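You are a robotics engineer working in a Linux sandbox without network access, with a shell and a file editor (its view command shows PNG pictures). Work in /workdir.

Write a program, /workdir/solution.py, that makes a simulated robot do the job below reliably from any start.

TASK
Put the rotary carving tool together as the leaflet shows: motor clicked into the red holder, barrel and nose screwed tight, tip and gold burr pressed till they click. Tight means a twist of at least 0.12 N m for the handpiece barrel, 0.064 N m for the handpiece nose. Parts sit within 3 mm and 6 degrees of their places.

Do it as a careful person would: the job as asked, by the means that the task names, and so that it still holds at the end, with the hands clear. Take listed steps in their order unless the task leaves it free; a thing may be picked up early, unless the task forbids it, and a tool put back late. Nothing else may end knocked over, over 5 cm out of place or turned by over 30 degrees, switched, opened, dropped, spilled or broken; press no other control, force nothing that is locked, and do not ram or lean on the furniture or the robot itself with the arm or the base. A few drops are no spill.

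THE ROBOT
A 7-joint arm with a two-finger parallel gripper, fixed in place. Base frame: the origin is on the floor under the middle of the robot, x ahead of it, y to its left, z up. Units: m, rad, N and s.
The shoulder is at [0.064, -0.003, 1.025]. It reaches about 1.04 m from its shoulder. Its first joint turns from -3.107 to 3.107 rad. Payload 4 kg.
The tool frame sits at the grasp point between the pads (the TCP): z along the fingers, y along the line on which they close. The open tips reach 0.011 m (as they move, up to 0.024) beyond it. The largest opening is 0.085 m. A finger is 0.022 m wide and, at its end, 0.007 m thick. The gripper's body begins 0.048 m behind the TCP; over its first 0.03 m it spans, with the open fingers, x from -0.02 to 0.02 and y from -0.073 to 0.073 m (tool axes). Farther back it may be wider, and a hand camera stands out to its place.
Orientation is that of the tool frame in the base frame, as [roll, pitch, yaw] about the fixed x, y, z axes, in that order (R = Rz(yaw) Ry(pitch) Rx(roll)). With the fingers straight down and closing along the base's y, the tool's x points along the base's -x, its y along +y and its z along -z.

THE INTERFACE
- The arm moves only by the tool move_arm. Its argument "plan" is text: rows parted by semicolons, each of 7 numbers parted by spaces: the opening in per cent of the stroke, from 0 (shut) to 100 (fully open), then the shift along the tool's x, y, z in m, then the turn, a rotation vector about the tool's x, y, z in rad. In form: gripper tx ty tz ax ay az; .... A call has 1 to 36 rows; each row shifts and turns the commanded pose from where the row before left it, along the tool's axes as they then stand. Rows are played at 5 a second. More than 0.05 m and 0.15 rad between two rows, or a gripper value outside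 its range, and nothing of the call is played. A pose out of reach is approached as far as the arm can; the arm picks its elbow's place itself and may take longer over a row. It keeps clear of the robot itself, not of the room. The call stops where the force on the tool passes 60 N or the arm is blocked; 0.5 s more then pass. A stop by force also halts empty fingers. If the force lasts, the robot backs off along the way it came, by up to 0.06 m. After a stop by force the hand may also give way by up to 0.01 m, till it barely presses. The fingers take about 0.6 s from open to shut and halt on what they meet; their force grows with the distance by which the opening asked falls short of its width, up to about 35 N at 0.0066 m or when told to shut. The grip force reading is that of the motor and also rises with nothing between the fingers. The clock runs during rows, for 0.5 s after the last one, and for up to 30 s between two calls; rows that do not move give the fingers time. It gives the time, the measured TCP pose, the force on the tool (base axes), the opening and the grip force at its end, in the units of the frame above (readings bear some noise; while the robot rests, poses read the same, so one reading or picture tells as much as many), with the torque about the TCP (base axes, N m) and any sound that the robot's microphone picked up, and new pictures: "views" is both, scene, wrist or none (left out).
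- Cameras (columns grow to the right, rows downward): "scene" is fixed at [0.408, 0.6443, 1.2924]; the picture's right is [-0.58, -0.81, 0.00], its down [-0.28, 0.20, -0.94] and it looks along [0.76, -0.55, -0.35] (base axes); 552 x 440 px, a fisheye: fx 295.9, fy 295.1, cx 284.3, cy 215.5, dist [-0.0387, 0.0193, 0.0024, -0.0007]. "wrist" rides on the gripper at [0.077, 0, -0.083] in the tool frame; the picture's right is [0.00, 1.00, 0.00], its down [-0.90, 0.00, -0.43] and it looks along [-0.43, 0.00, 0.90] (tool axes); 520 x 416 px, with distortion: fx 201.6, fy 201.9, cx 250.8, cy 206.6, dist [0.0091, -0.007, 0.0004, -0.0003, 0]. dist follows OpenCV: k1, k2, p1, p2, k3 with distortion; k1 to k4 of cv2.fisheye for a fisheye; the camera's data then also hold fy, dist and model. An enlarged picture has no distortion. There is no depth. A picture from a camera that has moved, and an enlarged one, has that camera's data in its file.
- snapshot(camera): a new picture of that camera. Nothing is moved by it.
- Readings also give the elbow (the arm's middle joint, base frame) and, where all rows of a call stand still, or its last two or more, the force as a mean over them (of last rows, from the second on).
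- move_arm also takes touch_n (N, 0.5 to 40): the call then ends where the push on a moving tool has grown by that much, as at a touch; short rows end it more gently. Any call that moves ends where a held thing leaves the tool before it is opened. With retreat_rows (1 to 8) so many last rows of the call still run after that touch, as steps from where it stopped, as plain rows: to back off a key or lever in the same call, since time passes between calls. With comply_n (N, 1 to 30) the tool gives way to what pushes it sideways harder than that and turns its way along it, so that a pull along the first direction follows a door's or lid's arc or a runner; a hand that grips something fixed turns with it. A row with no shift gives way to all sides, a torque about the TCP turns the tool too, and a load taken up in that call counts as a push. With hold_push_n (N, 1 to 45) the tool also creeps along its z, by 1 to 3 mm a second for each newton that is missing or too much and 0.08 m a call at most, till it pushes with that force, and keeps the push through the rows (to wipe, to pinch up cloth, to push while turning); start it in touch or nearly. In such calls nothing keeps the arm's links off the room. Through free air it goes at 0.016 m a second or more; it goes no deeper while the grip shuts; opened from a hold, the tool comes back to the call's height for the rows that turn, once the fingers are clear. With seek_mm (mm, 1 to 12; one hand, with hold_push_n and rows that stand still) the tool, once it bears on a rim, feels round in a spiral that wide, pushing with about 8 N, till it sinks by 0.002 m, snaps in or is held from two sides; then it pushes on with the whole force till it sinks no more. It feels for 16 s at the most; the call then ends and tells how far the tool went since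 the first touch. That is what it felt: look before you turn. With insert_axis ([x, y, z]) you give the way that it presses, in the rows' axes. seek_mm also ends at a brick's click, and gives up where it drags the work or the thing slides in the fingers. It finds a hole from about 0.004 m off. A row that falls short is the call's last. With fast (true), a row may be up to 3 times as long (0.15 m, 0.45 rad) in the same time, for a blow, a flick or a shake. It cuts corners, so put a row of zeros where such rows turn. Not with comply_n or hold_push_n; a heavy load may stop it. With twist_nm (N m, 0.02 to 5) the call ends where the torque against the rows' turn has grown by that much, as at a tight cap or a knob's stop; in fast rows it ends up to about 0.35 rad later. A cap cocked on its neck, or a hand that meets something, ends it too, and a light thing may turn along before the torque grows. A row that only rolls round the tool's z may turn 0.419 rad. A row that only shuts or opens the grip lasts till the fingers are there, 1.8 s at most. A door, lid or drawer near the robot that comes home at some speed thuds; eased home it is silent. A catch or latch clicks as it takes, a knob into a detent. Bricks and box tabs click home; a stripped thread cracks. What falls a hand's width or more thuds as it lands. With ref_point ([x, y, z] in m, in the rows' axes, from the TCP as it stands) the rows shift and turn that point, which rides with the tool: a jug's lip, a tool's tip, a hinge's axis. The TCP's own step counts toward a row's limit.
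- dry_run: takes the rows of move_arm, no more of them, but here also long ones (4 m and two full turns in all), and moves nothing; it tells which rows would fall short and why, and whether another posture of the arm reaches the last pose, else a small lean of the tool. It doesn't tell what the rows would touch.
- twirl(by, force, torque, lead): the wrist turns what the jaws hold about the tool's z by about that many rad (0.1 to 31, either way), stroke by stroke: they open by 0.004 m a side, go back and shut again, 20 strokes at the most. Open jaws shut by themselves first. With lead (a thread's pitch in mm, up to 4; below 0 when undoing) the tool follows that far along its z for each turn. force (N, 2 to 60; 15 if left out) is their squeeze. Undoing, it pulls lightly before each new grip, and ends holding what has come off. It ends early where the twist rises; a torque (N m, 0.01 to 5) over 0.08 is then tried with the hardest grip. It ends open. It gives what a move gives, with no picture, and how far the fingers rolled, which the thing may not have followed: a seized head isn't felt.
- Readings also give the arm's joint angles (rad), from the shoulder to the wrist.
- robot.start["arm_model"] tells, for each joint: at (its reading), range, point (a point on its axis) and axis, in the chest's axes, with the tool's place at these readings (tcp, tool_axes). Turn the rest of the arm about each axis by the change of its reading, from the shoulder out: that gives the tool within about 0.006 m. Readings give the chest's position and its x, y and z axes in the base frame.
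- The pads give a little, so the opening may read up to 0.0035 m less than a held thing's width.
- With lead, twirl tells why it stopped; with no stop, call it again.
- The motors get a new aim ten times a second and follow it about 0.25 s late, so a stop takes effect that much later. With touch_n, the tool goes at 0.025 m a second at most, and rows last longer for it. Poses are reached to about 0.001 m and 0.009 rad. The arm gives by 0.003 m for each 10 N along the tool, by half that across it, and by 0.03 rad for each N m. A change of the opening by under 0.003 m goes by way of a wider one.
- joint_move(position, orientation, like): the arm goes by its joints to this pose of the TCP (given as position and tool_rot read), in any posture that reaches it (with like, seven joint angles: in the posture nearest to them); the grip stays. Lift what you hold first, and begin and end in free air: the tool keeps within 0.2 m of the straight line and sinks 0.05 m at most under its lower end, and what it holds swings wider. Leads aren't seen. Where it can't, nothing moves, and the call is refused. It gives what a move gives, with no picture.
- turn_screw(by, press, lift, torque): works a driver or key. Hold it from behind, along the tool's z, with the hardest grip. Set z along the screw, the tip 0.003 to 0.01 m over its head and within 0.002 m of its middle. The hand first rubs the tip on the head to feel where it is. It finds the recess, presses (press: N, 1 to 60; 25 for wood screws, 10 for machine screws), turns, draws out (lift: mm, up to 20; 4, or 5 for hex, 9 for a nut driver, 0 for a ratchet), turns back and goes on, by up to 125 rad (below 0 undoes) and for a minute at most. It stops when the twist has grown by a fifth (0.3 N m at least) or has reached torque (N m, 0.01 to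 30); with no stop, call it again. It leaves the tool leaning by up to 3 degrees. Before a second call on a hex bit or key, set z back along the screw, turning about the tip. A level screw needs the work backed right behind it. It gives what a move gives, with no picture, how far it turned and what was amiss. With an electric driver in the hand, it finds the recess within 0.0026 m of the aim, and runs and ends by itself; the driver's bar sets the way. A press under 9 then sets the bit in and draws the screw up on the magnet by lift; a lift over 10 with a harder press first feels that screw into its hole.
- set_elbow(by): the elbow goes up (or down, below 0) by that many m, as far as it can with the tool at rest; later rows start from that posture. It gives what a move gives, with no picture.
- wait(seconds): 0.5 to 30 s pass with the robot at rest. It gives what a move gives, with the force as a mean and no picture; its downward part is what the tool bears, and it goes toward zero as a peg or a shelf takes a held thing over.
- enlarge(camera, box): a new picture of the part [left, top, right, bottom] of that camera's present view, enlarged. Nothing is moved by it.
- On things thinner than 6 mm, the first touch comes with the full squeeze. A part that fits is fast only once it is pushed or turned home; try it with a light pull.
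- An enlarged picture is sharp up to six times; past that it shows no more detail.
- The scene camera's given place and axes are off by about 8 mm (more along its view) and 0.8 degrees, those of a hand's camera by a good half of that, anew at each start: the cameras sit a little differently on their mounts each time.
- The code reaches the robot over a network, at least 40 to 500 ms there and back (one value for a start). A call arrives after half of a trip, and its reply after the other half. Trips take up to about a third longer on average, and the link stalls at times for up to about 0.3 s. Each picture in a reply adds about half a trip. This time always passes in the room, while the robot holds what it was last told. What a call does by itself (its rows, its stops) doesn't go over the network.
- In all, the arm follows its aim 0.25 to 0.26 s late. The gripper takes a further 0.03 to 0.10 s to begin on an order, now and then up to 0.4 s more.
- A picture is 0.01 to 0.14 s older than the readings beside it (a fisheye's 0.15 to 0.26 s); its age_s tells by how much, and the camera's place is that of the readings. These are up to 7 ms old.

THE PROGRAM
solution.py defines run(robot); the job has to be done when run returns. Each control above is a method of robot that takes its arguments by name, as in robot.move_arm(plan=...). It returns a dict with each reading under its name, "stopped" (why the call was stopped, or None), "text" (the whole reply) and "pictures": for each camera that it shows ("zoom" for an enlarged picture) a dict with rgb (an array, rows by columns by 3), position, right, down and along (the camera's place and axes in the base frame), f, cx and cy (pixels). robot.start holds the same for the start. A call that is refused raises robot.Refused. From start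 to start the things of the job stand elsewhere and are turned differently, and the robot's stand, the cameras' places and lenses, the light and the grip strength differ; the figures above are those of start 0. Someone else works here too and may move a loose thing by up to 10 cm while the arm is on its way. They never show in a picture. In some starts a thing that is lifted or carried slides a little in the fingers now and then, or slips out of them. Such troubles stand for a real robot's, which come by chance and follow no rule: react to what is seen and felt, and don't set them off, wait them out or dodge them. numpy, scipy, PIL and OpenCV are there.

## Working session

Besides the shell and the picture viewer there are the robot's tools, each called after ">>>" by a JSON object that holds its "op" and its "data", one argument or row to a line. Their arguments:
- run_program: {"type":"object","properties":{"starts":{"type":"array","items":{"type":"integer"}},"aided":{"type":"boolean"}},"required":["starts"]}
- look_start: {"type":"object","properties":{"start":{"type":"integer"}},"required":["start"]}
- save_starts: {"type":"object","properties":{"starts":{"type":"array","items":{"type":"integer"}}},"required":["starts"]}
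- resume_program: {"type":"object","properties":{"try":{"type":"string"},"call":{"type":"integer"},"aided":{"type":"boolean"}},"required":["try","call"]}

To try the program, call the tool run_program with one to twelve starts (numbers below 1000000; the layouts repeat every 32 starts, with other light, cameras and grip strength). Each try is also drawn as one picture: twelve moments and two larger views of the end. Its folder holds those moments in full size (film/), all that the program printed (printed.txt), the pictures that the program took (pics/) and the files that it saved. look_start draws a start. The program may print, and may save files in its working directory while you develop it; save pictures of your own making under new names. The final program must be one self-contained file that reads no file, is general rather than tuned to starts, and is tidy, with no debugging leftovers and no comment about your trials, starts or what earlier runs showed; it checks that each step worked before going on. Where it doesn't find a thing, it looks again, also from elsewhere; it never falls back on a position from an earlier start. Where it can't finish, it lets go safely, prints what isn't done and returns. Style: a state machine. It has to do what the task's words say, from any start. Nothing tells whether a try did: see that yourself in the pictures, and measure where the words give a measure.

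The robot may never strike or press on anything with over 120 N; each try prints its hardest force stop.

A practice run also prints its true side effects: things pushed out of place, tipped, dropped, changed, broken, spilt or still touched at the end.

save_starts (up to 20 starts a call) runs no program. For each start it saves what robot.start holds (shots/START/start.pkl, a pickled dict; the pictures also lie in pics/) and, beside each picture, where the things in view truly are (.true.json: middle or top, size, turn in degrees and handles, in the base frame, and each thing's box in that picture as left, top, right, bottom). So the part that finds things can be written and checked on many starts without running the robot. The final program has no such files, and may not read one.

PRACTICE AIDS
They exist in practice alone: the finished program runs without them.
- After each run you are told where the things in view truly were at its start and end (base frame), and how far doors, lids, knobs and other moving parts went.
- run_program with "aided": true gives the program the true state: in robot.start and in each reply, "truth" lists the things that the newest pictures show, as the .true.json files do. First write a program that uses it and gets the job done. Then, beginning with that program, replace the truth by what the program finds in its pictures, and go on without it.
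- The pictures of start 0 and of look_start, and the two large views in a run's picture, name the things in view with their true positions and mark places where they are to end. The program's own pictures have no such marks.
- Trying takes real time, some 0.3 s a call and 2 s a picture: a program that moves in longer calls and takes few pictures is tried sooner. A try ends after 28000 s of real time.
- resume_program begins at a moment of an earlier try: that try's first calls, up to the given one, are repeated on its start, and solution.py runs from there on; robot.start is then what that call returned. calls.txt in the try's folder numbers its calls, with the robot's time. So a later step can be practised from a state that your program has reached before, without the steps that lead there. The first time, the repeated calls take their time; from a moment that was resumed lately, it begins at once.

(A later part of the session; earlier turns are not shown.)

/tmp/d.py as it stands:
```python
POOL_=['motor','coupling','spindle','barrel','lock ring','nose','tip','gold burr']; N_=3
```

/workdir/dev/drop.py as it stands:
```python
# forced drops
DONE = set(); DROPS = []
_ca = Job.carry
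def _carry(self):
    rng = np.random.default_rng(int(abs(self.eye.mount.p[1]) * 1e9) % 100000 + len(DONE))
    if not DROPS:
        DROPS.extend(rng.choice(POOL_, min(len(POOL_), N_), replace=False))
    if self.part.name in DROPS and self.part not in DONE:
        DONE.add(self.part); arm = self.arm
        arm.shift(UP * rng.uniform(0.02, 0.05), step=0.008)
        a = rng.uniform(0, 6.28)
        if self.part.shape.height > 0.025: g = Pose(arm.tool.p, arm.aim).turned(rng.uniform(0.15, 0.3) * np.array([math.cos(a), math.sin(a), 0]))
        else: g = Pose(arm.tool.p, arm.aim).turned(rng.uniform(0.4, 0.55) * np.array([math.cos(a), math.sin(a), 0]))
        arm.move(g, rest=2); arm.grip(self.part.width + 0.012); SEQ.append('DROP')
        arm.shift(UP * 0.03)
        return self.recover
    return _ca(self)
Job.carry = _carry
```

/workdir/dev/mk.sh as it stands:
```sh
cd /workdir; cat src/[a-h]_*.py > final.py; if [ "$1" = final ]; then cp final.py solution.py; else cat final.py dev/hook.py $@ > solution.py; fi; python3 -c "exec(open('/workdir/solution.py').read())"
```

View /workdir/runs/034_start34/film.png

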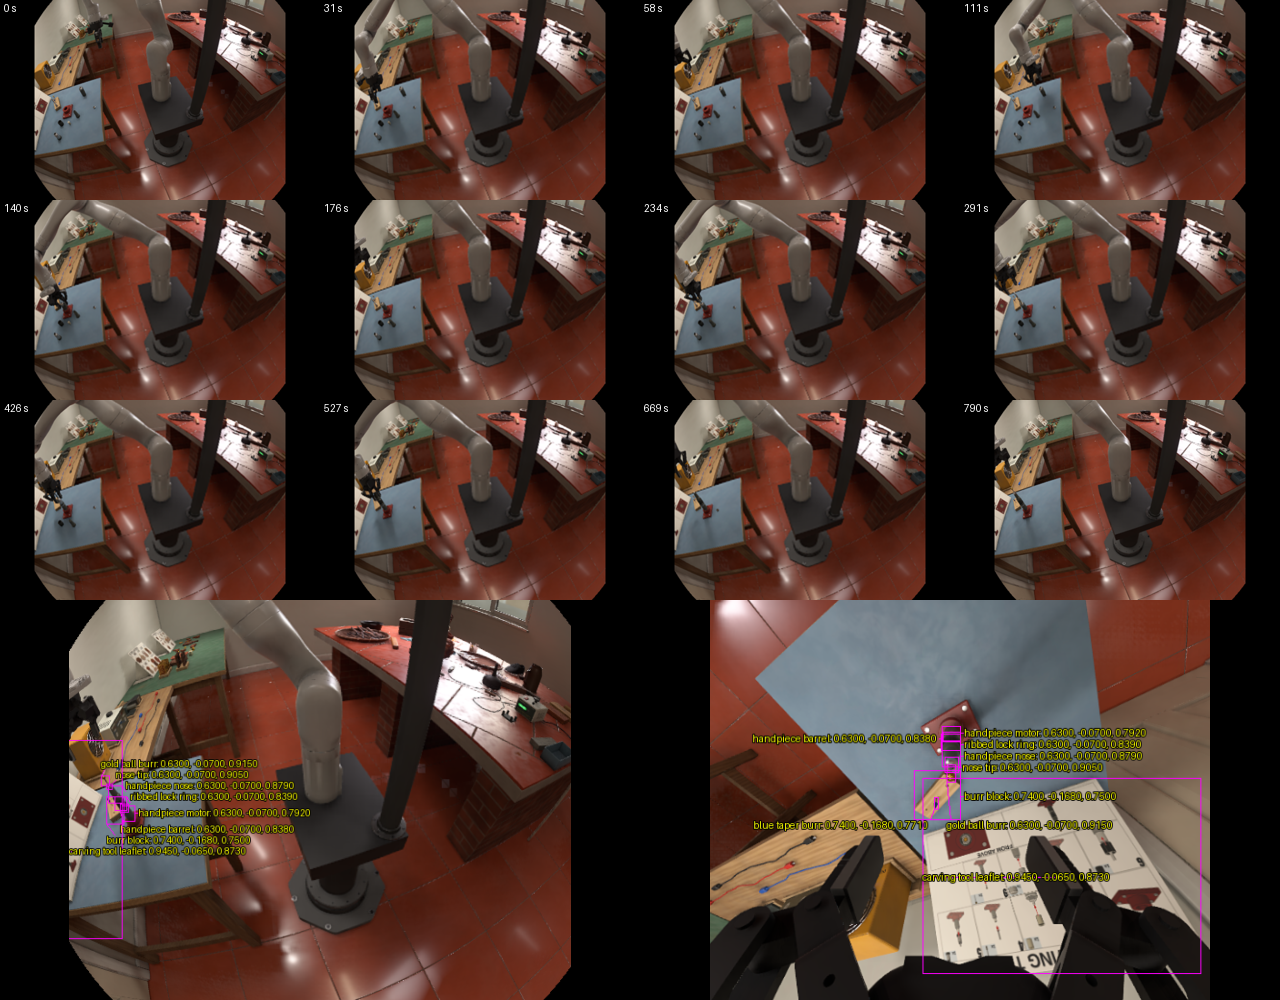

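```bash
cd /workdir && cp solution.py /tmp/solution_034.py && cp -r src /tmp/src_034 && ls runs/034_start34 && cat dev/t22.py && cat /tmp/ed.py
```

```text
calls.txt
film
film.png
pics
printed.txt
solution.py
exec(open('/workdir/dev/lib.py').read())
class R: pass
st=pickle.load(open(glob.glob('/workdir/shots/*/start.pkl')[0],'rb')); r=R(); r.start=st
job=Job(r); arm=job.arm
for run in sys.argv[1:]:
  D=load(run); ids=[i for i,e in enumerate(D['log']) if e['state']=='survey']; H=[i for i,e in enumerate(D['log']) if e['state']=='hunt'][-3:]
  part=[p for p in PARTS if p.name==D['log'][ids[-1]]['part']][0]; cache='/tmp/sc_%s.pkl'%run
  s=job.scene=Scene(Pose(*D['holder']),arm.shoulder); s.built=PARTS[:PARTS.index(part)]
  if not os.path.exists(cache):
    s.update([mkview(D,i) for i in ids[:2]],part); V=[mkview(D,i) for i in (H or ids[2:4])]
    t=np.array(D['log'][ids[-1]]['truth'][list(NAMES)[PARTS.index(part)]]['centre']); t[2]=s.table
    place,sc=fit_loose(part.shape,V,t); s.places[part]=place
    pickle.dump(({PARTS.index(p):(q.p,q.R) for p,q in s.places.items()},(s.block.p,s.block.R),(s.leaflet.p,s.leaflet.R)),open(cache,'wb'))
  P,b,l=pickle.load(open(cache,'rb')); s.places={PARTS[k]:Pose(*v) for k,v in P.items()}; s.block=Pose(*b); s.leaflet=Pose(*l)
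  t0=time.time(); g=job.plan_grasp(part,s.built); t1=time.time(); job.make_room()
  place=s.places[part]
  print(run,part.name,g and (place.local((grip_frame(part,place)*g.stance).p)[2],round(math.pi-g.stance.tilt,2),g.opening,g.final,clearance(grip_frame(part,place)*g.stance,g.opening,s.obstacles(s.built,part))),'move first:',job.part.name,'%.1f %.1f s'%(t1-t0,time.time()-t1))
def sub(f,a,b):
    s=open(f).read(); assert s.count(a)==1,(f,a,s.count(a)); open(f,'w').write(s.replace(a,b))
def cut(f,a,b,new):
    s=open(f).read(); i=s.index(a); j=s.index(b,i); open(f,'w').write(s[:i]+new+s[j:])
```

```bash
cd /workdir && echo "POOL_=['motor','barrel','lock ring','nose']; N_=1" > /tmp/d.py; sh dev/mk.sh /tmp/d.py dev/drop.py
```

```text
(no output)
```

>>> {"op": "run_program", "data": {
  "starts": [3,5,7,11,16,17],
  "aided": true
}}

```text
start 3: the program ran to its end; ended at 750 s after 343 calls; force stops 0; side effects: none; picture: runs/035_start3/film.png
truly, at the start (base frame, m): drive coupling middle [0.445, -0.002, 0.75], turned -25.0 degrees; collet spindle middle [0.679, -0.068, 0.789], turned -84.0 degrees; ribbed lock ring middle [0.691, -0.006, 0.755], turned 124.0 degrees; handpiece motor middle [0.458, 0.21, 0.779], turned 153.0 degrees; handpiece barrel middle [0.63, 0.187, 0.764], turned 167.0 degrees; handpiece nose middle [0.491, -0.016, 0.765], turned -53.0 degrees; nose tip middle [0.453, -0.132, 0.745], turned 30.0 degrees; gold ball burr middle [0.686, -0.148, 0.77], turned -84.0 degrees
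truly, at the end (base frame, m): collet spindle middle [0.58, 0.03, 0.871], turned -87.0 degrees; ribbed lock ring middle [0.58, 0.03, 0.839], turned 115.0 degrees; handpiece motor middle [0.58, 0.03, 0.792], turned 148.0 degrees; handpiece barrel middle [0.58, 0.03, 0.838], turned 164.0 degrees; handpiece nose middle [0.58, 0.03, 0.879], turned -54.0 degrees; nose tip middle [0.58, 0.03, 0.905], turned 43.0 degrees; gold ball burr middle [0.58, 0.03, 0.915], turned -84.0 degrees; blue taper burr middle [0.682, -0.107, 0.771], turned -84.0 degrees; carving tool leaflet middle [0.849, 0.021, 0.873], turned -89.0 degrees; burr block middle [0.682, -0.107, 0.75], turned -84.0 degrees
The carving tool is put together.
|motor * pre. |coupling *. |spindle *. |barrel * scr. |lock ring *. |nose gra DROP LOST sur |nose * scr. |tip * SEEK pre. |gold burr * pre. fin cpu 96

start 5: the program ran to its end; ended at 764 s after 328 calls; force stops 0; side effects: none; picture: runs/035_start5/film.png
truly, at the start (base frame, m): drive coupling middle [0.561, -0.023, 0.75], turned -9.0 degrees; collet spindle middle [0.688, -0.115, 0.789], turned -110.0 degrees; ribbed lock ring middle [0.524, 0.018, 0.755], turned 157.0 degrees; handpiece motor middle [0.499, 0.066, 0.779], turned 93.0 degrees; handpiece barrel middle [0.612, 0.06, 0.764], turned -91.0 degrees; handpiece nose middle [0.485, 0.128, 0.765], turned -124.0 degrees; nose tip middle [0.767, 0.045, 0.745], turned 54.0 degrees; gold ball burr middle [0.66, -0.19, 0.77], turned -110.0 degrees
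truly, at the end (base frame, m): collet spindle middle [0.63, -0.02, 0.871], turned -110.0 degrees; ribbed lock ring middle [0.462, -0.046, 0.753], turned 145.0 degrees; handpiece motor middle [0.63, -0.02, 0.792], turned 89.0 degrees; handpiece barrel middle [0.63, -0.02, 0.838], turned -89.0 degrees; handpiece nose middle [0.485, 0.128, 0.765], turned -124.0 degrees; nose tip middle [0.767, 0.045, 0.745], turned 54.0 degrees; gold ball burr middle [0.66, -0.19, 0.77], turned -110.0 degrees; blue taper burr middle [0.674, -0.153, 0.771], turned -110.0 degrees; burr block middle [0.674, -0.153, 0.75], turned -110.0 degrees; carving tool leaflet middle [0.914, -0.009, 0.873], turned -97.0 degrees
Stopped: could not set the part down (lock ring). Not done: lock ring, nose, tip, gold burr
|motor * SEEK dra ali ins pre. |coupling *. |spindle *. |barrel * scr. |lock ring gra DROP LOST sur HUNT |lock ring~ gra car set |lock ring~ gra car set |lock ring~ gra car set |lock ring~ gra car set |lock ring~ gra car set cpu 119

start 7: the program ran to its end; ended at 1618 s after 559 calls; force stops 0; side effects: hp barrel on the floor; picture: runs/035_start7/film.png
truly, at the start (base frame, m): drive coupling middle [0.601, 0.001, 0.75], turned 12.0 degrees; collet spindle middle [0.787, -0.017, 0.789], turned -90.0 degrees; ribbed lock ring middle [0.586, 0.075, 0.755], turned -82.0 degrees; handpiece motor middle [0.77, 0.17, 0.779], turned 130.0 degrees; handpiece barrel middle [0.559, 0.284, 0.764], turned 136.0 degrees; handpiece nose middle [0.709, 0.18, 0.765], turned -50.0 degrees; nose tip middle [0.639, 0.098, 0.745], turned -68.0 degrees; gold ball burr middle [0.787, -0.097, 0.77], turned -90.0 degrees; blue taper burr middle [0.787, -0.057, 0.771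], turned -90.0 degrees; burr block middle [0.787, -0.057, 0.75], turned -90.0 degrees
truly, at the end (base frame, m): drive coupling middle [0.73, 0.08, 0.831], turned 6.0 degrees; collet spindle middle [0.73, 0.08, 0.871], turned -88.0 degrees; ribbed lock ring middle [0.586, 0.075, 0.755], turned -82.0 degrees; handpiece motor middle [0.73, 0.08, 0.792], turned 150.0 degrees; handpiece barrel middle [0.489, 0.485, 0.012], turned -153.0 degrees; handpiece nose middle [0.709, 0.18, 0.765], turned -50.0 degrees; nose tip middle [0.639, 0.098, 0.745], turned -68.0 degrees; gold ball burr middle [0.788, -0.098, 0.77], turned -90.0 degrees; blue taper burr middle [0.788, -0.058, 0.771], turned -90.0 degrees; burr block middle [0.788, -0.058, 0.75], turned -90.0 degrees; carving tool leaflet middle [1.014, 0.061, 0.873], turned -89.0 degrees
Stopped: could not find the part (barrel). Not done: barrel, lock ring, nose, tip, gold burr
|motor * pre. |coupling gra sur |coupling *. |spindle gra car ali SLID6.8 ins SEEK dra ali ins SEEK. |barrel gra DROP LOST sur HUNT HUNT HUNT sur HUNT HUNT HUNT sur HUNT HUNT HUNT sur HUNT HUNT HUNT sur HUNT HUNT HUNT sur HUNT HUNT HUNT sur HUNT HUNT HUNT sur HUNT HUNT HUNT sur cpu 643

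start 11: the program ran to its end; ended at 864 s after 376 calls; force stops 0; side effects: none; picture: runs/035_start11/film.png
truly, at the start (base frame, m): drive coupling middle [0.587, 0.039, 0.75], turned -41.0 degrees; collet spindle middle [0.762, 0.043, 0.789], turned -86.0 degrees; ribbed lock ring middle [0.53, -0.061, 0.755], turned -63.0 degrees; handpiece motor middle [0.61, 0.101, 0.779], turned 53.0 degrees; handpiece barrel middle [0.517, 0.194, 0.764], turned 172.0 degrees; handpiece nose middle [0.581, 0.193, 0.765], turned -69.0 degrees; nose tip middle [0.636, 0.019, 0.745], turned 111.0 degrees; black plug middle [0.75, -0.44, 0.747], turned -90.0 degrees; burr block middle [0.764, 0.003, 0.75], turned -86.0 degrees; blue plug middle [0.836, -0.31, 0.747], turned -90.0 degrees
truly, at the end (base frame, m): collet spindle middle [0.68, 0.03, 0.871], turned -87.0 degrees; ribbed lock ring middle [0.68, 0.03, 0.839], turned -53.0 degrees; handpiece motor middle [0.68, 0.03, 0.792], turned 28.0 degrees; handpiece barrel middle [0.68, 0.03, 0.838], turned 179.0 degrees; handpiece nose middle [0.68, 0.03, 0.879], turned -66.0 degrees; nose tip middle [0.68, 0.03, 0.905], turned 102.0 degrees; gold ball burr middle [0.68, 0.03, 0.915], turned -105.0 degrees; burr block middle [0.765, 0.003, 0.75], turned -86.0 degrees; carving tool leaflet middle [0.93, 0.023, 0.873], turned -92.0 degrees
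The carving tool is put together.
|tip gra sur |tip gra car set |motor * pre. |coupling *. |spindle *. |barrel * scr. |lock ring gra DROP LOST sur |lock ring *. |nose * scr. |tip * pre. |gold burr * pre. fin cpu 193

start 16: the program ran to its end; ended at 1670 s after 551 calls; force stops 0; side effects: hp barrel on the floor; picture: runs/035_start16/film.png
truly, at the start (base frame, m): drive coupling middle [0.669, 0.036, 0.75], turned -76.0 degrees; collet spindle middle [0.595, 0.008, 0.789], turned -93.0 degrees; ribbed lock ring middle [0.795, 0.134, 0.755], turned 5.0 degrees; handpiece motor middle [0.535, 0.109, 0.779], turned 9.0 degrees; handpiece barrel middle [0.568, 0.216, 0.764], turned -94.0 degrees; handpiece nose middle [0.726, 0.148, 0.765], turned -105.0 degrees; gold ball burr middle [0.59, -0.072, 0.77], turned -93.0 degrees; blue taper burr middle [0.592, -0.032, 0.771], turned -93.0 degrees; burr block middle [0.592, -0.032, 0.75], turned -93.0 degrees
truly, at the end (base frame, m): drive coupling middle [0.63, 0.13, 0.831], turned -70.0 degrees; collet spindle middle [0.63, 0.13, 0.871], turned -94.0 degrees; ribbed lock ring middle [0.795, 0.134, 0.755], turned 5.0 degrees; handpiece motor middle [0.63, 0.13, 0.792], turned -30.0 degrees; handpiece barrel middle [0.577, 0.586, 0.012], turned 129.0 degrees; handpiece nose middle [0.726, 0.148, 0.765], turned -105.0 degrees; nose tip middle [0.768, -0.011, 0.745], turned -3.0 degrees; gold ball burr middle [0.59, -0.071, 0.77], turned -94.0 degrees; blue taper burr middle [0.593, -0.031, 0.771], turned -94.0 degrees; burr block middle [0.593, -0.031, 0.75], turned -94.0 degrees; carving tool leaflet middle [0.96, 0.146, 0.873], turned -91.0 degrees
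Stopped: could not find the part (barrel). Not done: barrel, lock ring, nose, tip, gold burr
|motor * pre. |coupling *. |spindle *. |barrel gra DROP LOST sur |barrel gra car ali SLID13.0 LOST sur HUNT HUNT HUNT INSP ver sur HUNT HUNT HUNT INSP ver sur HUNT HUNT HUNT INSP ver sur HUNT HUNT HUNT INSP ver sur HUNT HUNT HUNT INSP ver sur HUNT HUNT HUNT INSP ver sur HUNT HUNT HUNT INSP ver sur cpu 568

start 17: the program ran to its end; ended at 747 s after 320 calls; force stops 0; side effects: none; picture: runs/035_start17/film.png
truly, at the start (base frame, m): drive coupling middle [0.461, 0.222, 0.75], turned -140.0 degrees; collet spindle middle [0.759, 0.133, 0.789], turned -35.0 degrees; ribbed lock ring middle [0.7, 0.083, 0.755], turned 85.0 degrees; handpiece motor middle [0.51, 0.203, 0.779], turned -4.0 degrees; handpiece barrel middle [0.587, 0.059, 0.764], turned -65.0 degrees; handpiece nose middle [0.692, -0.019, 0.765], turned -36.0 degrees; nose tip middle [0.64, 0.338, 0.745], turned -134.0 degrees
truly, at the end (base frame, m): collet spindle middle [0.601, 0.149, 0.871], turned -35.0 degrees; ribbed lock ring middle [0.601, 0.149, 0.839], turned 88.0 degrees; handpiece motor middle [0.601, 0.148, 0.792], turned 13.0 degrees; handpiece barrel middle [0.601, 0.148, 0.838], turned -57.0 degrees; handpiece nose middle [0.601, 0.148, 0.879], turned -37.0 degrees; nose tip middle [0.601, 0.148, 0.905], turned -145.0 degrees; gold ball burr middle [0.601, 0.149, 0.915], turned -35.0 degrees; blue taper burr middle [0.792, 0.11, 0.771], turned -35.0 degrees; burr block middle [0.792, 0.11, 0.75], turned -35.0 degrees; carving tool leaflet middle [0.827, 0.366, 0.873], turned -38.0 degrees
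The carving tool is put together.
|motor * pre. |coupling *. |spindle *. |barrel * scr. |lock ring *. |nose gra DROP LOST sur |nose * scr. |tip gra car ali SLID2.2 ins SEEK pre. |gold burr * pre. fin cpu 98
```

```bash
cd /workdir; grep -n -A45 "^RECOVER" runs/035_start16/log.txt | head -70 | cut -c1-260
```

```text
80:RECOVER barrel t=290 tool [567.4 214.3 845.6] j [0.54 0.92 0.11 1.09 0.08 1.36 1.7 ] elb 1.28 w 0.0340 table 0.7400
81-SURVEY barrel t=291 tool [567.6 214.3 845.7] j [0.54 0.93 0.11 1.09 0.08 1.36 1.7 ] elb 1.28 w 0.0374 table 0.7400
82-      update cpu 21
83-      seen barrel [559.62 201.01 739.96] False [0.46 0.46 0.46 0.46 0.2 ] err [ 0.62  0.01 -0.04] tilt 0
84-      seen lock ring [795.   133.76 739.96] False [0.53 0.53 0.21 0.21 0.21] err [-0.   -0.24 -0.54] tilt 0
85-      seen nose [726.11 147.71 739.96] False [0.52 0.2 ] err [ 0.11 -0.29 -0.04] tilt 0
86-      seen tip [767.39 -10.56 739.96] False [0.47] err [-0.61  0.44 -0.04] tilt 0
87-      seen gold burr [590.47 -70.23 743.96] False [0.61] err [ 0.47  0.77 -0.04] tilt 0
88-      leaflet [963.95 141.47 739.96] [0.96, 0.146, 0.873] block [592.3  -30.33 739.96] [0.593, -0.031, 0.75]
89-HUNT barrel t=324 tool [ 622.7  128.3 1050.3] j [ 0.26  0.57 -0.03  1.07  0.11  1.38  2.45] elb 1.38 w 0.0850 table 0.7400
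90-MAKE_ROOM barrel t=324 tool [ 622.7  128.3 1050.3] j [ 0.26  0.57 -0.03  1.07  0.11  1.38  2.45] elb 1.38 w 0.0850 table 0.7400
91-APPROACH barrel t=324 tool [ 622.7  128.3 1050.3] j [ 0.26  0.57 -0.03  1.07  0.11  1.38  2.45] elb 1.38 w 0.0850 table 0.7400
92-      fit 34 BARREL moved(tool) [0.62 0.07 0.  ] tilt [0. 0.] rel holder [-70.28  71.16  -0.  ] score 0.49 | true err [ 0.68  0.34 -0.04] tilt 0 dyaw 27.5
93-GRASP barrel t=356 tool [560.1 202.9 867.7] j [ 0.34  0.71 -0.07  1.42  0.05  1.01  2.29] elb 1.34 w 0.0377 table 0.7400 stance [ 0.  0. 19.] lean 0.00 0.0374 True
94-      play 19 {'touch_n': 4} went [ -0.7  -0.3 -71.9] F [ 0.01  0.19 -0.22] w 0.0377  
95-      fit 35 BARREL moved(tool) [ 0.16 -0.11  0.  ] tilt [-0.  0.] rel holder [-70.47  71.13  -0.  ] score 0.52 | true err [ 0.5   0.31 -0.04] tilt 0 dyaw 24.4
96-      fit 36 BARREL moved(tool) [ 0.41 -0.03  0.  ] tilt [0.04 0.08] rel holder [-70.33  71.09   0.  ] score 0.47 | true err [ 0.65  0.31 -0.03] tilt 0 dyaw 20.7
97-CARRY barrel t=370 tool [559.9 201.  792.8] j [ 0.35  0.82 -0.05  1.49  0.05  0.84  2.29] elb 1.31 w 0.0213 table 0.7400
98-      play 6 {} went [ 0.6  1.5 24.7] F [-0.2 -0.2 -1. ] w 0.0174 foot [-69.71  72.64 -49.3 ]  
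99-      play 3 {} went [-0.3 -0.5 75.6] F [-0.1  0.4 -0.7] w 0.0174 foot [-70.03  72.09  26.3 ]  
100-      play 4 {} went [ 0.3 -1.  81. ] F [-0.1  1.6 -0.5] w 0.0174 foot [-69.71  71.14 107.3 ]  
101-      play 4 {} went [ 71.2 -71.9   1.1] F [ 0.   0.9 -0.1] w 0.0174 foot [  1.52  -0.42 108.4 ]  
102-      play 5 {} went [-2.4  1.3 -0.8] F [ 0.01  0.31 -0.35] w 0.0174 foot [ -0.88   0.88 107.6 ]  
103-ALIGN barrel t=381 tool [629.3 130.4 974.4] j [ 0.18  0.72 -0.07  1.04  0.04  1.38  2.48] elb 1.34 w 0.0174 table 0.7400
104-      fit 38 BARREL moved(tool) [ 0.4  -0.06 -0.01] tilt [ 2.23 -1.16] rel holder [ -2.4    0.93 181.64] score 0.06 | true err [-1.5   1.63 16.58] tilt 3 dyaw 14.7
105-      fit 38 BARREL moved(tool) [ 0.05 -0.7  -0.34] tilt [-1.22  0.77] rel holder [ -0.49  -0.52 168.64] score 0.40 | true err [-1.03  0.98  3.59] tilt 3 dyaw 14.6
106-      fit 38 BARREL moved(tool) [-0.36 -0.05  0.75] tilt [-6.52  2.43] rel holder [  8.23  -3.05 161.43] score 0.41 | true err [ 5.47 -0.85 -3.78] tilt 3 dyaw 14.8
107-      HELD 38 barrel moved [-0.96 -1.2  12.96] turned [ 0.54 -1.55  0.05] score 0.40 true slide [-1.66 -1.48 16.55] tilt 3
108-      play 3 {} went [-1.1 -0.2 -1.8] F [-0.15  0.45 -0.18] w 0.0000 foot [-0.66  0.23 96.64] stopped in row 3: the held thing left the tool; the commanded pose is now the measured one 
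109-      play 3 {} went [1.1 0.2 2.2] F [ 0.06  0.   -0.37] w 0.0000 foot [ 0.44  0.43 98.84]  heard: thud, thud, thud
110:RECOVER barrel t=400 tool [631.6 129.2 978.1] j [ 0.17  0.73 -0.08  1.    0.03  1.43  2.5 ] elb 1.34 w 0.0000 table 0.7400
111-SURVEY barrel t=402 tool [631.5 129.3 978.2] j [ 0.17  0.73 -0.08  1.    0.03  1.43  2.5 ] elb 1.34 w 0.0380 table 0.7400
112-      update cpu 20
113-      seen barrel None None [0.23] ([0.577, 0.586, 0.012], 96)
114-      seen lock ring [794.67 133.51 739.96] False [0.52 0.52] err [-0.33 -0.49 -0.54] tilt 0
115-      seen nose [725.77 147.42 739.96] False [0.52] err [-0.23 -0.58 -0.04] tilt 0
116-      seen tip [767.33 -10.78 739.96] False [0.44 0.24] err [-0.67  0.22 -0.04] tilt 0
117-      seen gold burr [590.22 -71.07 743.96] False [0.5  0.24] err [ 0.22 -0.07 -0.04] tilt 0
118-      leaflet [968.95 141.47 739.96] [0.96, 0.146, 0.873] block [593.05 -31.17 739.96] [0.593, -0.031, 0.75]
119-HUNT barrel t=421 tool [ 631.6  122.2 1050.1] j [ 0.57  0.69  0.91  1.05 -0.66  1.54 -2.04] elb 1.35 w 0.0854 table 0.7400
120-      fit_fallen 41 score 0.17 col 0.78 tilt 96 z 14.7 err [ 154.93 -188.99  740.16] 96 cpu 3
121-      fit_fallen 41 score 0.18 col 0.89 tilt 102 z 16.4 err [ 154.3  -189.02  739.29] 96 cpu 15
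122-      fit_standing 41 score 0.13 col 0.56 tilt 0 z 14.0 err [ 170.59 -183.49  765.96] 96 cpu 0
123-      fit_standing 41 score 0.12 col 0.56 tilt 0 z 20.0 err [ 171.92 -183.43  771.96] 96 cpu 0
124-      fit_standing 41 score 0.11 col 0.52 tilt 0 z -0.0 err [ 190.16 -184.09  751.96] 96 cpu 0
125-HUNT barrel t=483 tool [648.5 384.  949.5] j [ 0.58  0.99 -0.13  0.6   0.2   1.44  2.48] elb 1.26 w 0.0854 table 0.7400
126-      fit_fallen 44 score 0.19 col 0.44 tilt 96 z 14.7 err [ 110.45 -184.36  740.16] 96 cpu 3
127-      fit_fallen 44 score 0.21 col 0.59 tilt 93 z 34.9 err [ 138.91 -181.9   761.52] 96 cpu 14
128-      fit_standing 44 score 0.12 col 0.52 tilt 0 z 0.0 err [ 161.87 -185.41  751.96] 96 cpu 0
129-      fit_standing 44 score 0.12 col 0.70 tilt 0 z 20.0 err [ 138.26 -188.46  771.96] 96 cpu 0
130-      fit_standing 44 score 0.12 col 0.63 tilt 0 z 14.0 err [ 134.92 -187.65  765.96] 96 cpu 0
131-HUNT barrel t=530 tool [611.7 382.3 949.4] j [ 0.55  0.89 -0.26  0.83  0.3   1.34  2.38] elb 1.29 w 0.0854 table 0.7400
132-      fit_fallen 47 score 0.23 col 0.89 tilt 96 z 14.7 err [  17.07 -566.39  740.16] 96 cpu 3
133-      fit_fallen 47 score 0.27 col 0.89 tilt 76 z 10.5 err [  22.27 -570.03  744.08] 96 cpu 15
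134-      fit_standing 47 score 0.12 col 0.89 tilt 0 z 0.0 err [   8.91 -566.66  751.96] 96 cpu 0
135-      fit_standing 47 score 0.09 col 0.93 tilt 0 z 14.0 err [  11.72 -567.07  765.96] 96 cpu 0
136-      fit_standing 47 score 0.09 col 0.78 tilt 0 z 20.0 err [   8.48 -604.91  771.96] 96 cpu 0
137-HUNT barrel t=574 tool [536.7  19.  949.2] j [-0.1   0.5  -0.22  1.54  0.12  1.12  2.7 ] elb 1.40 w 0.0854 table 0.7400
138-INSPECT barrel t=574 tool [536.7  19.  949.2] j [-0.1   0.5  -0.22  1.54  0.12  1.12  2.7 ] elb 1.40 w 0.0854 table 0.7400
139-VERIFY barrel t=597 tool [629.5 130.7 880.7] j [ 0.13  0.81 -0.2   1.2   0.16  1.15  2.51] elb 1.32 w 0.0607 table 0.7400
140-      fit 50 BARREL moved(tool) [-0.42  0.03  0.9 ] tilt [ 0.25 -0.01] rel holder [ 0.01  0.3  73.7 ] score 0.19 | true err [  53.08 -455.52  825.67] tilt 96 dyaw 21.0
141-      STACK barrel [ 0.01  0.3  -0.3 ] score 0.19 fast False
142-SURVEY barrel t=597 tool [629.5 130.7 880.7] j [ 0.13  0.81 -0.2   1.2   0.16  1.15  2.51] elb 1.32 w 0.0607 table 0.7400
143-      update cpu 20
144-      seen barrel None None [] ([0.577, 0.586, 0.012], 96)
145-      seen lock ring [794.52 133.4  739.96] False [0.51 0.51] err [-0.48 -0.6  -0.54] tilt 0
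146-      seen nose [725.84 147.46 739.96] False [0.52] err [-0.16 -0.54 -0.04] tilt 0
147-      seen tip [767.22 -10.83 739.96] False [0.41] err [-0.78  0.17 -0.04] tilt 0
148-      seen gold burr [590.42 -70.85 743.96] False [0.56 0.23] err [ 0.42  0.15 -0.04] tilt 0
149-      leaflet [963.81 139.92 739.96] [0.96, 0.146, 0.873] block [593.25 -30.95 739.96] [0.593, -0.031, 0.75]
```

```bash
cd /workdir && grep -n -A70 "^HUNT lock" runs/035_start5/log.txt | head -60 | cut -c1-240
```

```text
121:HUNT lock ring t=461 tool [ 622.7  -16.  1050.2] j [-0.27  0.56 -0.5   1.15  0.35  1.36  2.53] elb 1.38 w 0.0851 table 0.7400
122-      fit_fallen 42 score 0.54 col 1.00 tilt 90 z 13.5 err [-0.19  0.3  -0.5 ] 90 cpu 2
123-      fit_fallen 42 score 0.52 col 1.00 tilt 86 z 12.8 err [ 0.22  0.3  -0.21] 90 cpu 9
124-      fit_standing 42 score 0.13 col 1.00 tilt 0 z -0.0 err [1.3  1.86 0.5 ] 90 cpu 0
125-      fit_standing 42 score 0.15 col 1.00 tilt 0 z 14.0 err [-5.79  3.52 14.5 ] 90 cpu 0
126-      fit_standing 42 score 0.10 col 0.96 tilt 0 z 20.0 err [-1.79 14.01 20.5 ] 90 cpu 0
127:HUNT lock ring t=505 tool [411.  34. 950.] j [-0.31  0.26 -0.5   1.93  0.15  0.99  2.68] elb 1.43 w 0.0851 table 0.7400
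128-MAKE_ROOM lock ring t=505 tool [411.  34. 950.] j [-0.31  0.26 -0.5   1.93  0.15  0.99  2.68] elb 1.43 w 0.0851 table 0.7400
129-APPROACH lock ring t=505 tool [411.  34. 950.] j [-0.31  0.26 -0.5   1.93  0.15  0.99  2.68] elb 1.43 w 0.0851 table 0.7400
130-      fit 45 RING moved(tool) [0.1  0.23 0.  ] tilt [-57.27   1.75] rel holder [-148.56   36.65   13.5 ] score 0.43 | true err [-0.11  0.05 -0.5 ] tilt 90 dyaw 0.2
131-GRASP lock ring t=527 tool [469.9  16.8 867.6] j [ 0.1   0.47  0.09  1.9  -0.06  0.78 -0.02] elb 1.40 w 0.0435 table 0.7400 stance [-13.     0.    14.63] lean 0.00 0.043 False
132-      play 24 {'touch_n': 4} went [ -0.5  -0.9 -95.7] F [ 0.   -0.1   0.23] w 0.0432  
133-      fit 46 RING moved(tool) [0.02 0.08 0.  ] tilt [-57.29   1.18] rel holder [-148.54   36.86   13.5 ] score 0.44 | true err [-0.09  0.11 -0.5 ] tilt 90 dyaw 0.2
134-      fit 47 RING moved(tool) [-0.12  0.39  0.01] tilt [-57.3    0.47] rel holder [-149.27   37.05   13.49] score 0.43 | true err [-0.82 -0.88 -0.5 ] tilt 90 dyaw 15.7
135-CARRY lock ring t=538 tool [472.   17.4 768.1] j [ 0.1   0.67  0.08  1.97 -0.1   0.5   0.03] elb 1.35 w 0.0270 table 0.7400
136-SET_DOWN lock ring t=541 tool [472.5  17.7 793.1] j [ 0.1   0.62  0.09  1.96 -0.09  0.57  0.02] elb 1.37 w 0.0270 table 0.7400
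137-      play 22 {'hold_push_n': 4} went [  0.1  -0.1 -25.8] F [-0.11 -0.12  1.08] w 0.0270 foot [-160.47  -12.59  -71.41]  
138-      play 6 {'hold_push_n': 1} went [0. 0. 0.] F [-0.16  0.    1.51] w 0.0270 foot [-160.47  -12.59  -71.41]  
139-MAKE_ROOM lock ring t=559 tool [464.8 -40.  766.6] j [-0.14  0.67 -0.05  1.99  0.08  0.48  1.03] elb 1.36 w 0.0435 table 0.7400
140-APPROACH lock ring t=559 tool [464.8 -40.  766.6] j [-0.14  0.67 -0.05  1.99  0.08  0.48  1.03] elb 1.36 w 0.0435 table 0.7400
141-      fit 48 RING moved(tool) [ 0.18  0.34 -0.  ] tilt [-30.43 -48.55] rel holder [-155.25  -14.13   13.5 ] score 0.48 | true err [-0.    0.53 -0.5 ] tilt 90 dyaw -0.0
142-GRASP lock ring t=568 tool [470.2 -31.8 867.4] j [-0.15  0.47 -0.1   1.89  0.07  0.78  1.04] elb 1.40 w 0.0435 table 0.7400 stance [-25.    -0.    14.63] lean 0.00 0.043 False
143-      play 24 {'touch_n': 4} went [  0.1   0.5 -95.9] F [-0.23  0.01  0.17] w 0.0435  
144-      fit 49 RING moved(tool) [-0.2  -0.07  0.  ] tilt [-30.85 -48.29] rel holder [-155.41  -14.87   13.5 ] score 0.44 | true err [-0.27 -0.13 -0.5 ] tilt 90 dyaw -17.0
145-      fit 50 RING moved(tool) [-0.27 -0.02  0.  ] tilt [-31.33 -47.97] rel holder [-155.79  -15.54   13.5 ] score 0.39 | true err [-0.77 -0.73 -0.5 ] tilt 90 dyaw -2.6
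146-CARRY lock ring t=580 tool [475.4 -33.  767.7] j [-0.13  0.68 -0.07  1.96  0.1   0.5   0.99] elb 1.35 w 0.0264 table 0.7400
147-SET_DOWN lock ring t=582 tool [475.4 -32.7 793.8] j [-0.14  0.62 -0.08  1.94  0.09  0.57  0.99] elb 1.37 w 0.0264 table 0.7400
148-      play 22 {'hold_push_n': 4} went [ -0.2   0.2 -25.3] F [-0.17  0.03  1.42] w 0.0264 foot [-160.77  -12.88  -71.19]  
149-      play 6 {'hold_push_n': 1} went [ 0.  -0.1  0.1] F [-0.02  0.05  1.17] w 0.0264 foot [-160.73  -12.97  -71.09]  
150-MAKE_ROOM lock ring t=599 tool [470.5 -30.5 766.5] j [-0.12  0.68 -0.06  1.97  0.09  0.49  0.98] elb 1.35 w 0.0438 table 0.7400
151-APPROACH lock ring t=599 tool [470.5 -30.5 766.5] j [-0.12  0.68 -0.06  1.97  0.09  0.49  0.98] elb 1.35 w 0.0438 table 0.7400
152-      fit 51 RING moved(tool) [ 0.19 -0.15  0.  ] tilt [-31.36 -47.96] rel holder [-160.21  -12.23   13.5 ] score 0.46 | true err [-0.2  -0.41  0.5 ] tilt 90 dyaw -0.2
153-GRASP lock ring t=608 tool [459.6 -48.2 868.2] j [-0.2   0.46 -0.1   1.92  0.06  0.78  1.05] elb 1.40 w 0.0438 table 0.7400 stance [-5.    0.   14.63] lean 0.00 0.043 False
154-      play 24 {'touch_n': 4} went [  0.   -0.1 -97.9] F [ 0.02  0.08 -0.12] w 0.0438  
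155-      fit 52 RING moved(tool) [-0.02  0.11 -0.  ] tilt [-31.63 -47.78] rel holder [-160.13  -12.3    13.5 ] score 0.45 | true err [-0.18 -0.44  0.5 ] tilt 90 dyaw -0.2
156-      fit 53 RING moved(tool) [ 0.24  0.38 -0.  ] tilt [-32.26 -47.36] rel holder [-159.97  -12.72   13.51] score 0.35 | true err [-0.18 -0.75 -0.5 ] tilt 90 dyaw 0.0
157-CARRY lock ring t=621 tool [459.4 -47.4 768.2] j [-0.17  0.67 -0.07  2.    0.09  0.48  1.02] elb 1.36 w 0.0267 table 0.7400
158-SET_DOWN lock ring t=624 tool [459.7 -47.8 792.8] j [-0.18  0.61 -0.08  1.98  0.09  0.55  1.02] elb 1.37 w 0.0267 table 0.7400
159-      play 22 {'hold_push_n': 4} went [  0.3  -0.4 -25.1] F [-0.16 -0.06  1.41] w 0.0267 foot [-159.87  -13.56  -71.14]  
160-      play 6 {'hold_push_n': 1} went [0.  0.  0.1] F [ 0.02 -0.04  1.02] w 0.0267 foot [-159.87  -13.62  -71.09]  
161-MAKE_ROOM lock ring t=649 tool [459.5 -48.3 768.1] j [-0.17  0.67 -0.07  2.    0.08  0.48  1.03] elb 1.36 w 0.0435 table 0.7400
162-APPROACH lock ring t=649 tool [459.5 -48.3 768.1] j [-0.17  0.67 -0.07  2.    0.08  0.48  1.03] elb 1.36 w 0.0435 table 0.7400
163-      fit 54 RING moved(tool) [ 0.18 -0.08  0.01] tilt [-31.96 -47.56] rel holder [-160.16  -12.27   13.49] score 0.43 | true err [0.7  0.65 0.5 ] tilt 90 dyaw 2.5
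164-GRASP lock ring t=658 tool [465.  -40.4 869.5] j [-0.18  0.46 -0.11  1.9   0.07  0.79  1.01] elb 1.40 w 0.0435 table 0.7400 stance [-15.     0.    14.63] lean 0.00 0.043 False
165-      play 24 {'touch_n': 4} went [ -0.8   0.3 -98.2] F [ 0.01 -0.09 -0.2 ] w 0.0435  
166-      fit 55 RING moved(tool) [-0.19  0.02  0.  ] tilt [-32.58 -47.13] rel holder [-160.25  -13.03   13.49] score 0.46 | true err [ 0.45 -0.01  0.5 ] tilt 90 dyaw 0.2
167-      fit 56 RING moved(tool) [0.09 0.3  0.  ] tilt [-32.41 -47.25] rel holder [-160.72  -14.23   13.48] score 0.37 | true err [ 0.03 -0.24 -0.5 ] tilt 91 dyaw 1.5
168-CARRY lock ring t=669 tool [465.5 -39.9 768.5] j [-0.16  0.67 -0.08  1.98  0.1   0.5   0.97] elb 1.35 w 0.0268 table 0.7400
169-SET_DOWN lock ring t=672 tool [465.2 -39.9 793. ] j [-0.17  0.62 -0.09  1.97  0.09  0.56  0.98] elb 1.37 w 0.0268 table 0.7400
170-      play 22 {'hold_push_n': 4} went [  0.3   0.  -25.7] F [-0.11  0.11  1.1 ] w 0.0268 foot [-159.14  -13.56  -71.33]  
171-      play 6 {'hold_push_n': 1} went [0.1 0.  0. ] F [-0.28  0.2   1.46] w 0.0268 foot [-159.04  -13.56  -71.33]  
172-MAKE_ROOM lock ring t=700 tool [467.3 -39.2 767.3] j [-0.15  0.68 -0.07  1.98  0.1   0.5   0.97] elb 1.35 w 0.0436 table 0.7400
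173-APPROACH lock ring t=700 tool [467.3 -39.2 767.3] j [-0.15  0.68 -0.07  1.98  0.1   0.5   0.97] elb 1.35 w 0.0436 table 0.7400
174-      fit 57 RING moved(tool) [-0.1 -0.3 -0. ] tilt [-32.65 -47.09] rel holder [-158.41  -12.73   13.5 ] score 0.55 | true err [0.27 0.3  0.5 ] tilt 90 dyaw -0.2
175-GRASP lock ring t=712 tool [452.3 -58.4 868.5] j [ 0.2   0.47  0.48  1.95 -0.29  0.8  -1.73] elb 1.40 w 0.0436 table 0.7400 stance [ 7.    0.   14.63] lean 0.00 0.0432 True
176-      play 24 {'touch_n': 4} went [  0.3   0.  -98.3] F [-0.03 -0.04  0.  ] w 0.0436  
177-      fit 58 RING moved(tool) [0.04 0.04 0.  ] tilt [-32.52 -47.18] rel holder [-158.47  -12.75   13.5 ] score 0.49 | true err [0.25 0.27 0.5 ] tilt 90 dyaw 1.6
178-      fit 59 RING moved(tool) [ 0.17  0.2  -0.  ] tilt [-32.59 -47.13] rel holder [-158.82  -12.11   13.5 ] score 0.49 | true err [-0.12  0.92 -0.5 ] tilt 90 dyaw -0.2
179-CARRY lock ring t=724 tool [454.3 -57.2 768. ] j [ 0.1   0.67  0.35  2.02 -0.45  0.52 -1.61] elb 1.35 w 0.0268 table 0.7400
180-SET_DOWN lock ring t=727 tool [454.3 -57.1 793.2] j [ 0.14  0.62  0.4   2.01 -0.41  0.59 -1.64] elb 1.37 w 0.0268 table 0.7400
```

```bash
cd /workdir && for f in $(grep -l "left the tool" runs/*/log.txt); do echo "== $f"; grep -B6 -m1 "left the tool" $f | cut -c1-200 | grep -v " fit " ; done 2>/dev/null | head -90
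```

```text
== runs/022_start17/log.txt
APPROACH motor t=85 tool [602.5 150.9 796.6] j [ 0.83  1.16  1.23  1.42 -1.1   1.32 -2.3 ] elb 1.19 w 0.0295 table 0.7402
GRASP motor t=91 tool [509.3 203.8 864.1] j [ 1.12  0.99  1.35  1.64 -0.99  1.34 -2.37] elb 1.25 w 0.0435 table 0.7402 stance [0.39 0.  ]
      play 18 {'touch_n': 4} went [ -0.6   0.5 -69.8] F [-0.01 -0.26  0.26] w 0.0435  
CARRY motor t=104 tool [509.8 203.4 792.2] j [ 1.09  1.1   1.25  1.7  -1.11  1.23 -2.3 ] elb 1.21 w 0.0279 table 0.7402
      play 8 {} went [-0.3 -0.1  0.3] F [0.6 0.7 0. ] w 0.0000 foot [ 0.46  0.82 86.4 ] stopped in row 1: the held thing left the tool; the commanded pose is now the measured one 
== runs/023_start26/log.txt
GRASP barrel t=248 tool [709.8 175.5 863.8] j [ 0.08  1.13 -0.67  0.69  0.59  1.45  1.83] elb 1.21 w 0.0602 table 0.7401 stance [5.46 0.  ]
      play 18 {'touch_n': 4} went [  1.1   1.7 -65.4] F [-0.15 -0.12 -0.19] w 0.0380  
CARRY barrel t=258 tool [711.  172.4 792.7] j [ 0.07  1.2  -0.64  0.78  0.61  1.31  1.8 ] elb 1.18 w 0.0209 table 0.7401
      play 3 {} went [ 0.9 -0.7 76.3] F [0.5 0.  0.2] w 0.0000 foot [ 33.4  191.11  26.3 ]  
      play 4 {} went [-0.2  0.4  0.2] F [ 0.4 -0.6 -0.1] w 0.0000 foot [ 33.12 191.44  26.5 ] stopped in row 1: the held thing left the tool; the commanded pose is now the measured one 
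== runs/029_start22/log.txt
GRASP tip t=588 tool [556.1 173.  867.4] j [ 0.42  0.68  0.14  1.49 -0.1   0.99 -1.05] elb 1.35 w 0.0312 table 0.7401 stance [ 0.    0.   19.24] lean 0.00
      play 24 {'touch_n': 4} went [ -0.5   0.3 -98.1] F [ 0.   -0.16 -0.17] w 0.0312  
CARRY tip t=599 tool [553.8 174.1 766.7] j [ 0.41  0.83  0.12  1.57 -0.13  0.75 -1.03] elb 1.31 w 0.0152 table 0.7401
      play 7 {} went [ 114.3 -175.3   -0.1] F [-0.7 -2.  -0.8] w 0.0000 foot [-12.64  18.18  23.3 ] stopped in row 7: the held thing left the tool; the commanded pose is now the measured one heard: th
== runs/029_start28/log.txt
GRASP tip t=671 tool [607.5 174.5 867.6] j [ 0.54  0.81  0.44  1.29 -0.35  1.12 -2.04] elb 1.31 w 0.0311 table 0.7401 stance [ 0.    0.   19.24] lean 0.00
      play 24 {'touch_n': 4} went [ -2.7   0.7 -97.6] F [-0.29  0.06  0.12] w 0.0311  
CARRY tip t=682 tool [608.6 175.5 767.6] j [ 0.52  0.94  0.4   1.36 -0.41  0.92 -1.99] elb 1.27 w 0.0144 table 0.7401
      play 3 {} went [ 0.5  0.  77.3] F [ 0.3  0.8 -1. ] w 0.0001 foot [-20.71 194.82 -58.6 ]  
      play 4 {} went [ 0.1 -0.2 -0.9] F [-0.3  0.8  1.4] w 0.0001 foot [-20.66 194.64 -59.5 ] stopped in row 1: the held thing left the tool; the commanded pose is now the measured one heard: thud, th
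== runs/033_start13/log.txt
GRASP motor t=108 tool [ 550.  -222.   868.4] j [-0.46  0.71 -0.05  1.42  0.04  1.02  2.72] elb 1.34 w 0.0436 table 0.7403 stance [ 0.   0.  18.6] lean 0.00
      play 19 {'touch_n': 4} went [  0.3  -1.3 -73.1] F [-0.26  0.01  0.17] w 0.0436  
CARRY motor t=124 tool [ 549.8 -223.   793.1] j [-0.45  0.81 -0.03  1.49  0.03  0.84  2.73] elb 1.31 w 0.0271 table 0.7403
      play 7 {} went [ 28.7 201.8  -0.4] F [ 0.3  0.2 -0.5] w 0.0000 foot [-2.22 -0.29 88.2 ]  
      play 8 {} went [-0.1 -0.7  0.1] F [-0.5  0.3  0.6] w 0.0000 foot [-2.3  -0.84 88.3 ] stopped in row 1: the held thing left the tool; the commanded pose is now the measured one 
== runs/035_start16/log.txt
      play 5 {} went [-2.4  1.3 -0.8] F [ 0.01  0.31 -0.35] w 0.0174 foot [ -0.88   0.88 107.6 ]  
ALIGN barrel t=381 tool [629.3 130.4 974.4] j [ 0.18  0.72 -0.07  1.04  0.04  1.38  2.48] elb 1.34 w 0.0174 table 0.7400
      HELD 38 barrel moved [-0.96 -1.2  12.96] turned [ 0.54 -1.55  0.05] score 0.40 true slide [-1.66 -1.48 16.55] tilt 3
      play 3 {} went [-1.1 -0.2 -1.8] F [-0.15  0.45 -0.18] w 0.0000 foot [-0.66  0.23 96.64] stopped in row 3: the held thing left the tool; the commanded pose is now the measured one 
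```

```bash
cd /workdir && for f in runs/0{1,2,3}*/log.txt; do grep -H "HELD" $f | python3 -c "
import sys,re,numpy as np
for l in sys.stdin:
    v=[np.array(x.split(),float) for x in re.findall(r'\[([-\d. e]*)\]',l)]
    if np.linalg.norm(v[0])>2: print(re.sub(' +',' ',l.strip())[5:170])
"; done | head -60
```

```text
022_start11/log.txt: HELD 15 motor moved [-0.52 0.24 -1.93] turned [-0.1 -0.53 -1.29] score 0.57 true slide [-1.32 0.07 -0.02] tilt 0
022_start12/log.txt: HELD 15 motor moved [ 0.37 -0.05 10.04] turned [ 0.33 0.3 -0.91] score 0.59 true slide [ 1.02 -0.06 10.5 ] tilt 0
022_start13/log.txt: HELD 42 tip moved [ 0.03 0.12 -3.44] turned [-0.05 0.51 -0. ] score 0.66 true slide [ 0.07 -0.09 -3.83] tilt 0
023_start22/log.txt: HELD 36 barrel moved [ 0.17 -0.05 2.82] turned [ 0.14 0.03 -0.09] score 0.52 true slide [ 0.31 -0.61 3.27] tilt 0
023_start22/log.txt: HELD 47 nose moved [-0.05 -0.03 2.16] turned [ 0.14 -1.05 -0.18] score 0.56 true slide [ 0.95 -0.44 2.27] tilt 1
023_start24/log.txt: HELD 33 barrel moved [-0.3 -0.05 3.67] turned [ 0.11 -0.71 -0.04] score 0.50 true slide [ 0.77 -0.18 3.86] tilt 1
023_start24/log.txt: HELD 44 nose moved [ 2.3 -0.1 2.59] turned [-0.41 2.24 0.75] score 0.53 true slide [2.12 0.01 3.57] tilt 2
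023_start25/log.txt: HELD 50 lock ring moved [-0.01 0.12 -2.14] turned [-0.32 0.06 0.02] score 0.50 true slide [ 0.04 -0.27 -2.31] tilt 0
023_start28/log.txt: HELD 27 spindle moved [-0.09 0. 2.02] turned [ 0.02 -0.1 0.01] score 0.55 true slide [ 0.25 -0.63 2.57] tilt 0
029_start24/log.txt: HELD 33 barrel moved [0.35 0.07 3.27] turned [-0.05 0.28 -0.03] score 0.50 true slide [-0.05 0.15 3.87] tilt 0
032_start8/log.txt: HELD 32 barrel moved [ 0.15 -0.04 2.57] turned [ 0.09 0.1 -0.17] score 0.52 true slide [ 0.86 -0.77 2.49] tilt 0
035_start16/log.txt: HELD 38 barrel moved [-0.96 -1.2 12.96] turned [ 0.54 -1.55 0.05] score 0.40 true slide [-1.66 -1.48 16.55] tilt 3
035_start17/log.txt: HELD 53 tip moved [0.18 0.03 2.19] turned [-0.01 0.36 -0.17] score 0.65 true slide [ 0.1 -0.73 2.26] tilt 0
035_start7/log.txt: HELD 31 spindle moved [-0.02 0.02 6.75] turned [-0.12 0.15 -0.07] score 0.52 true slide [-2.48 -0.02 9.48] tilt 1
```

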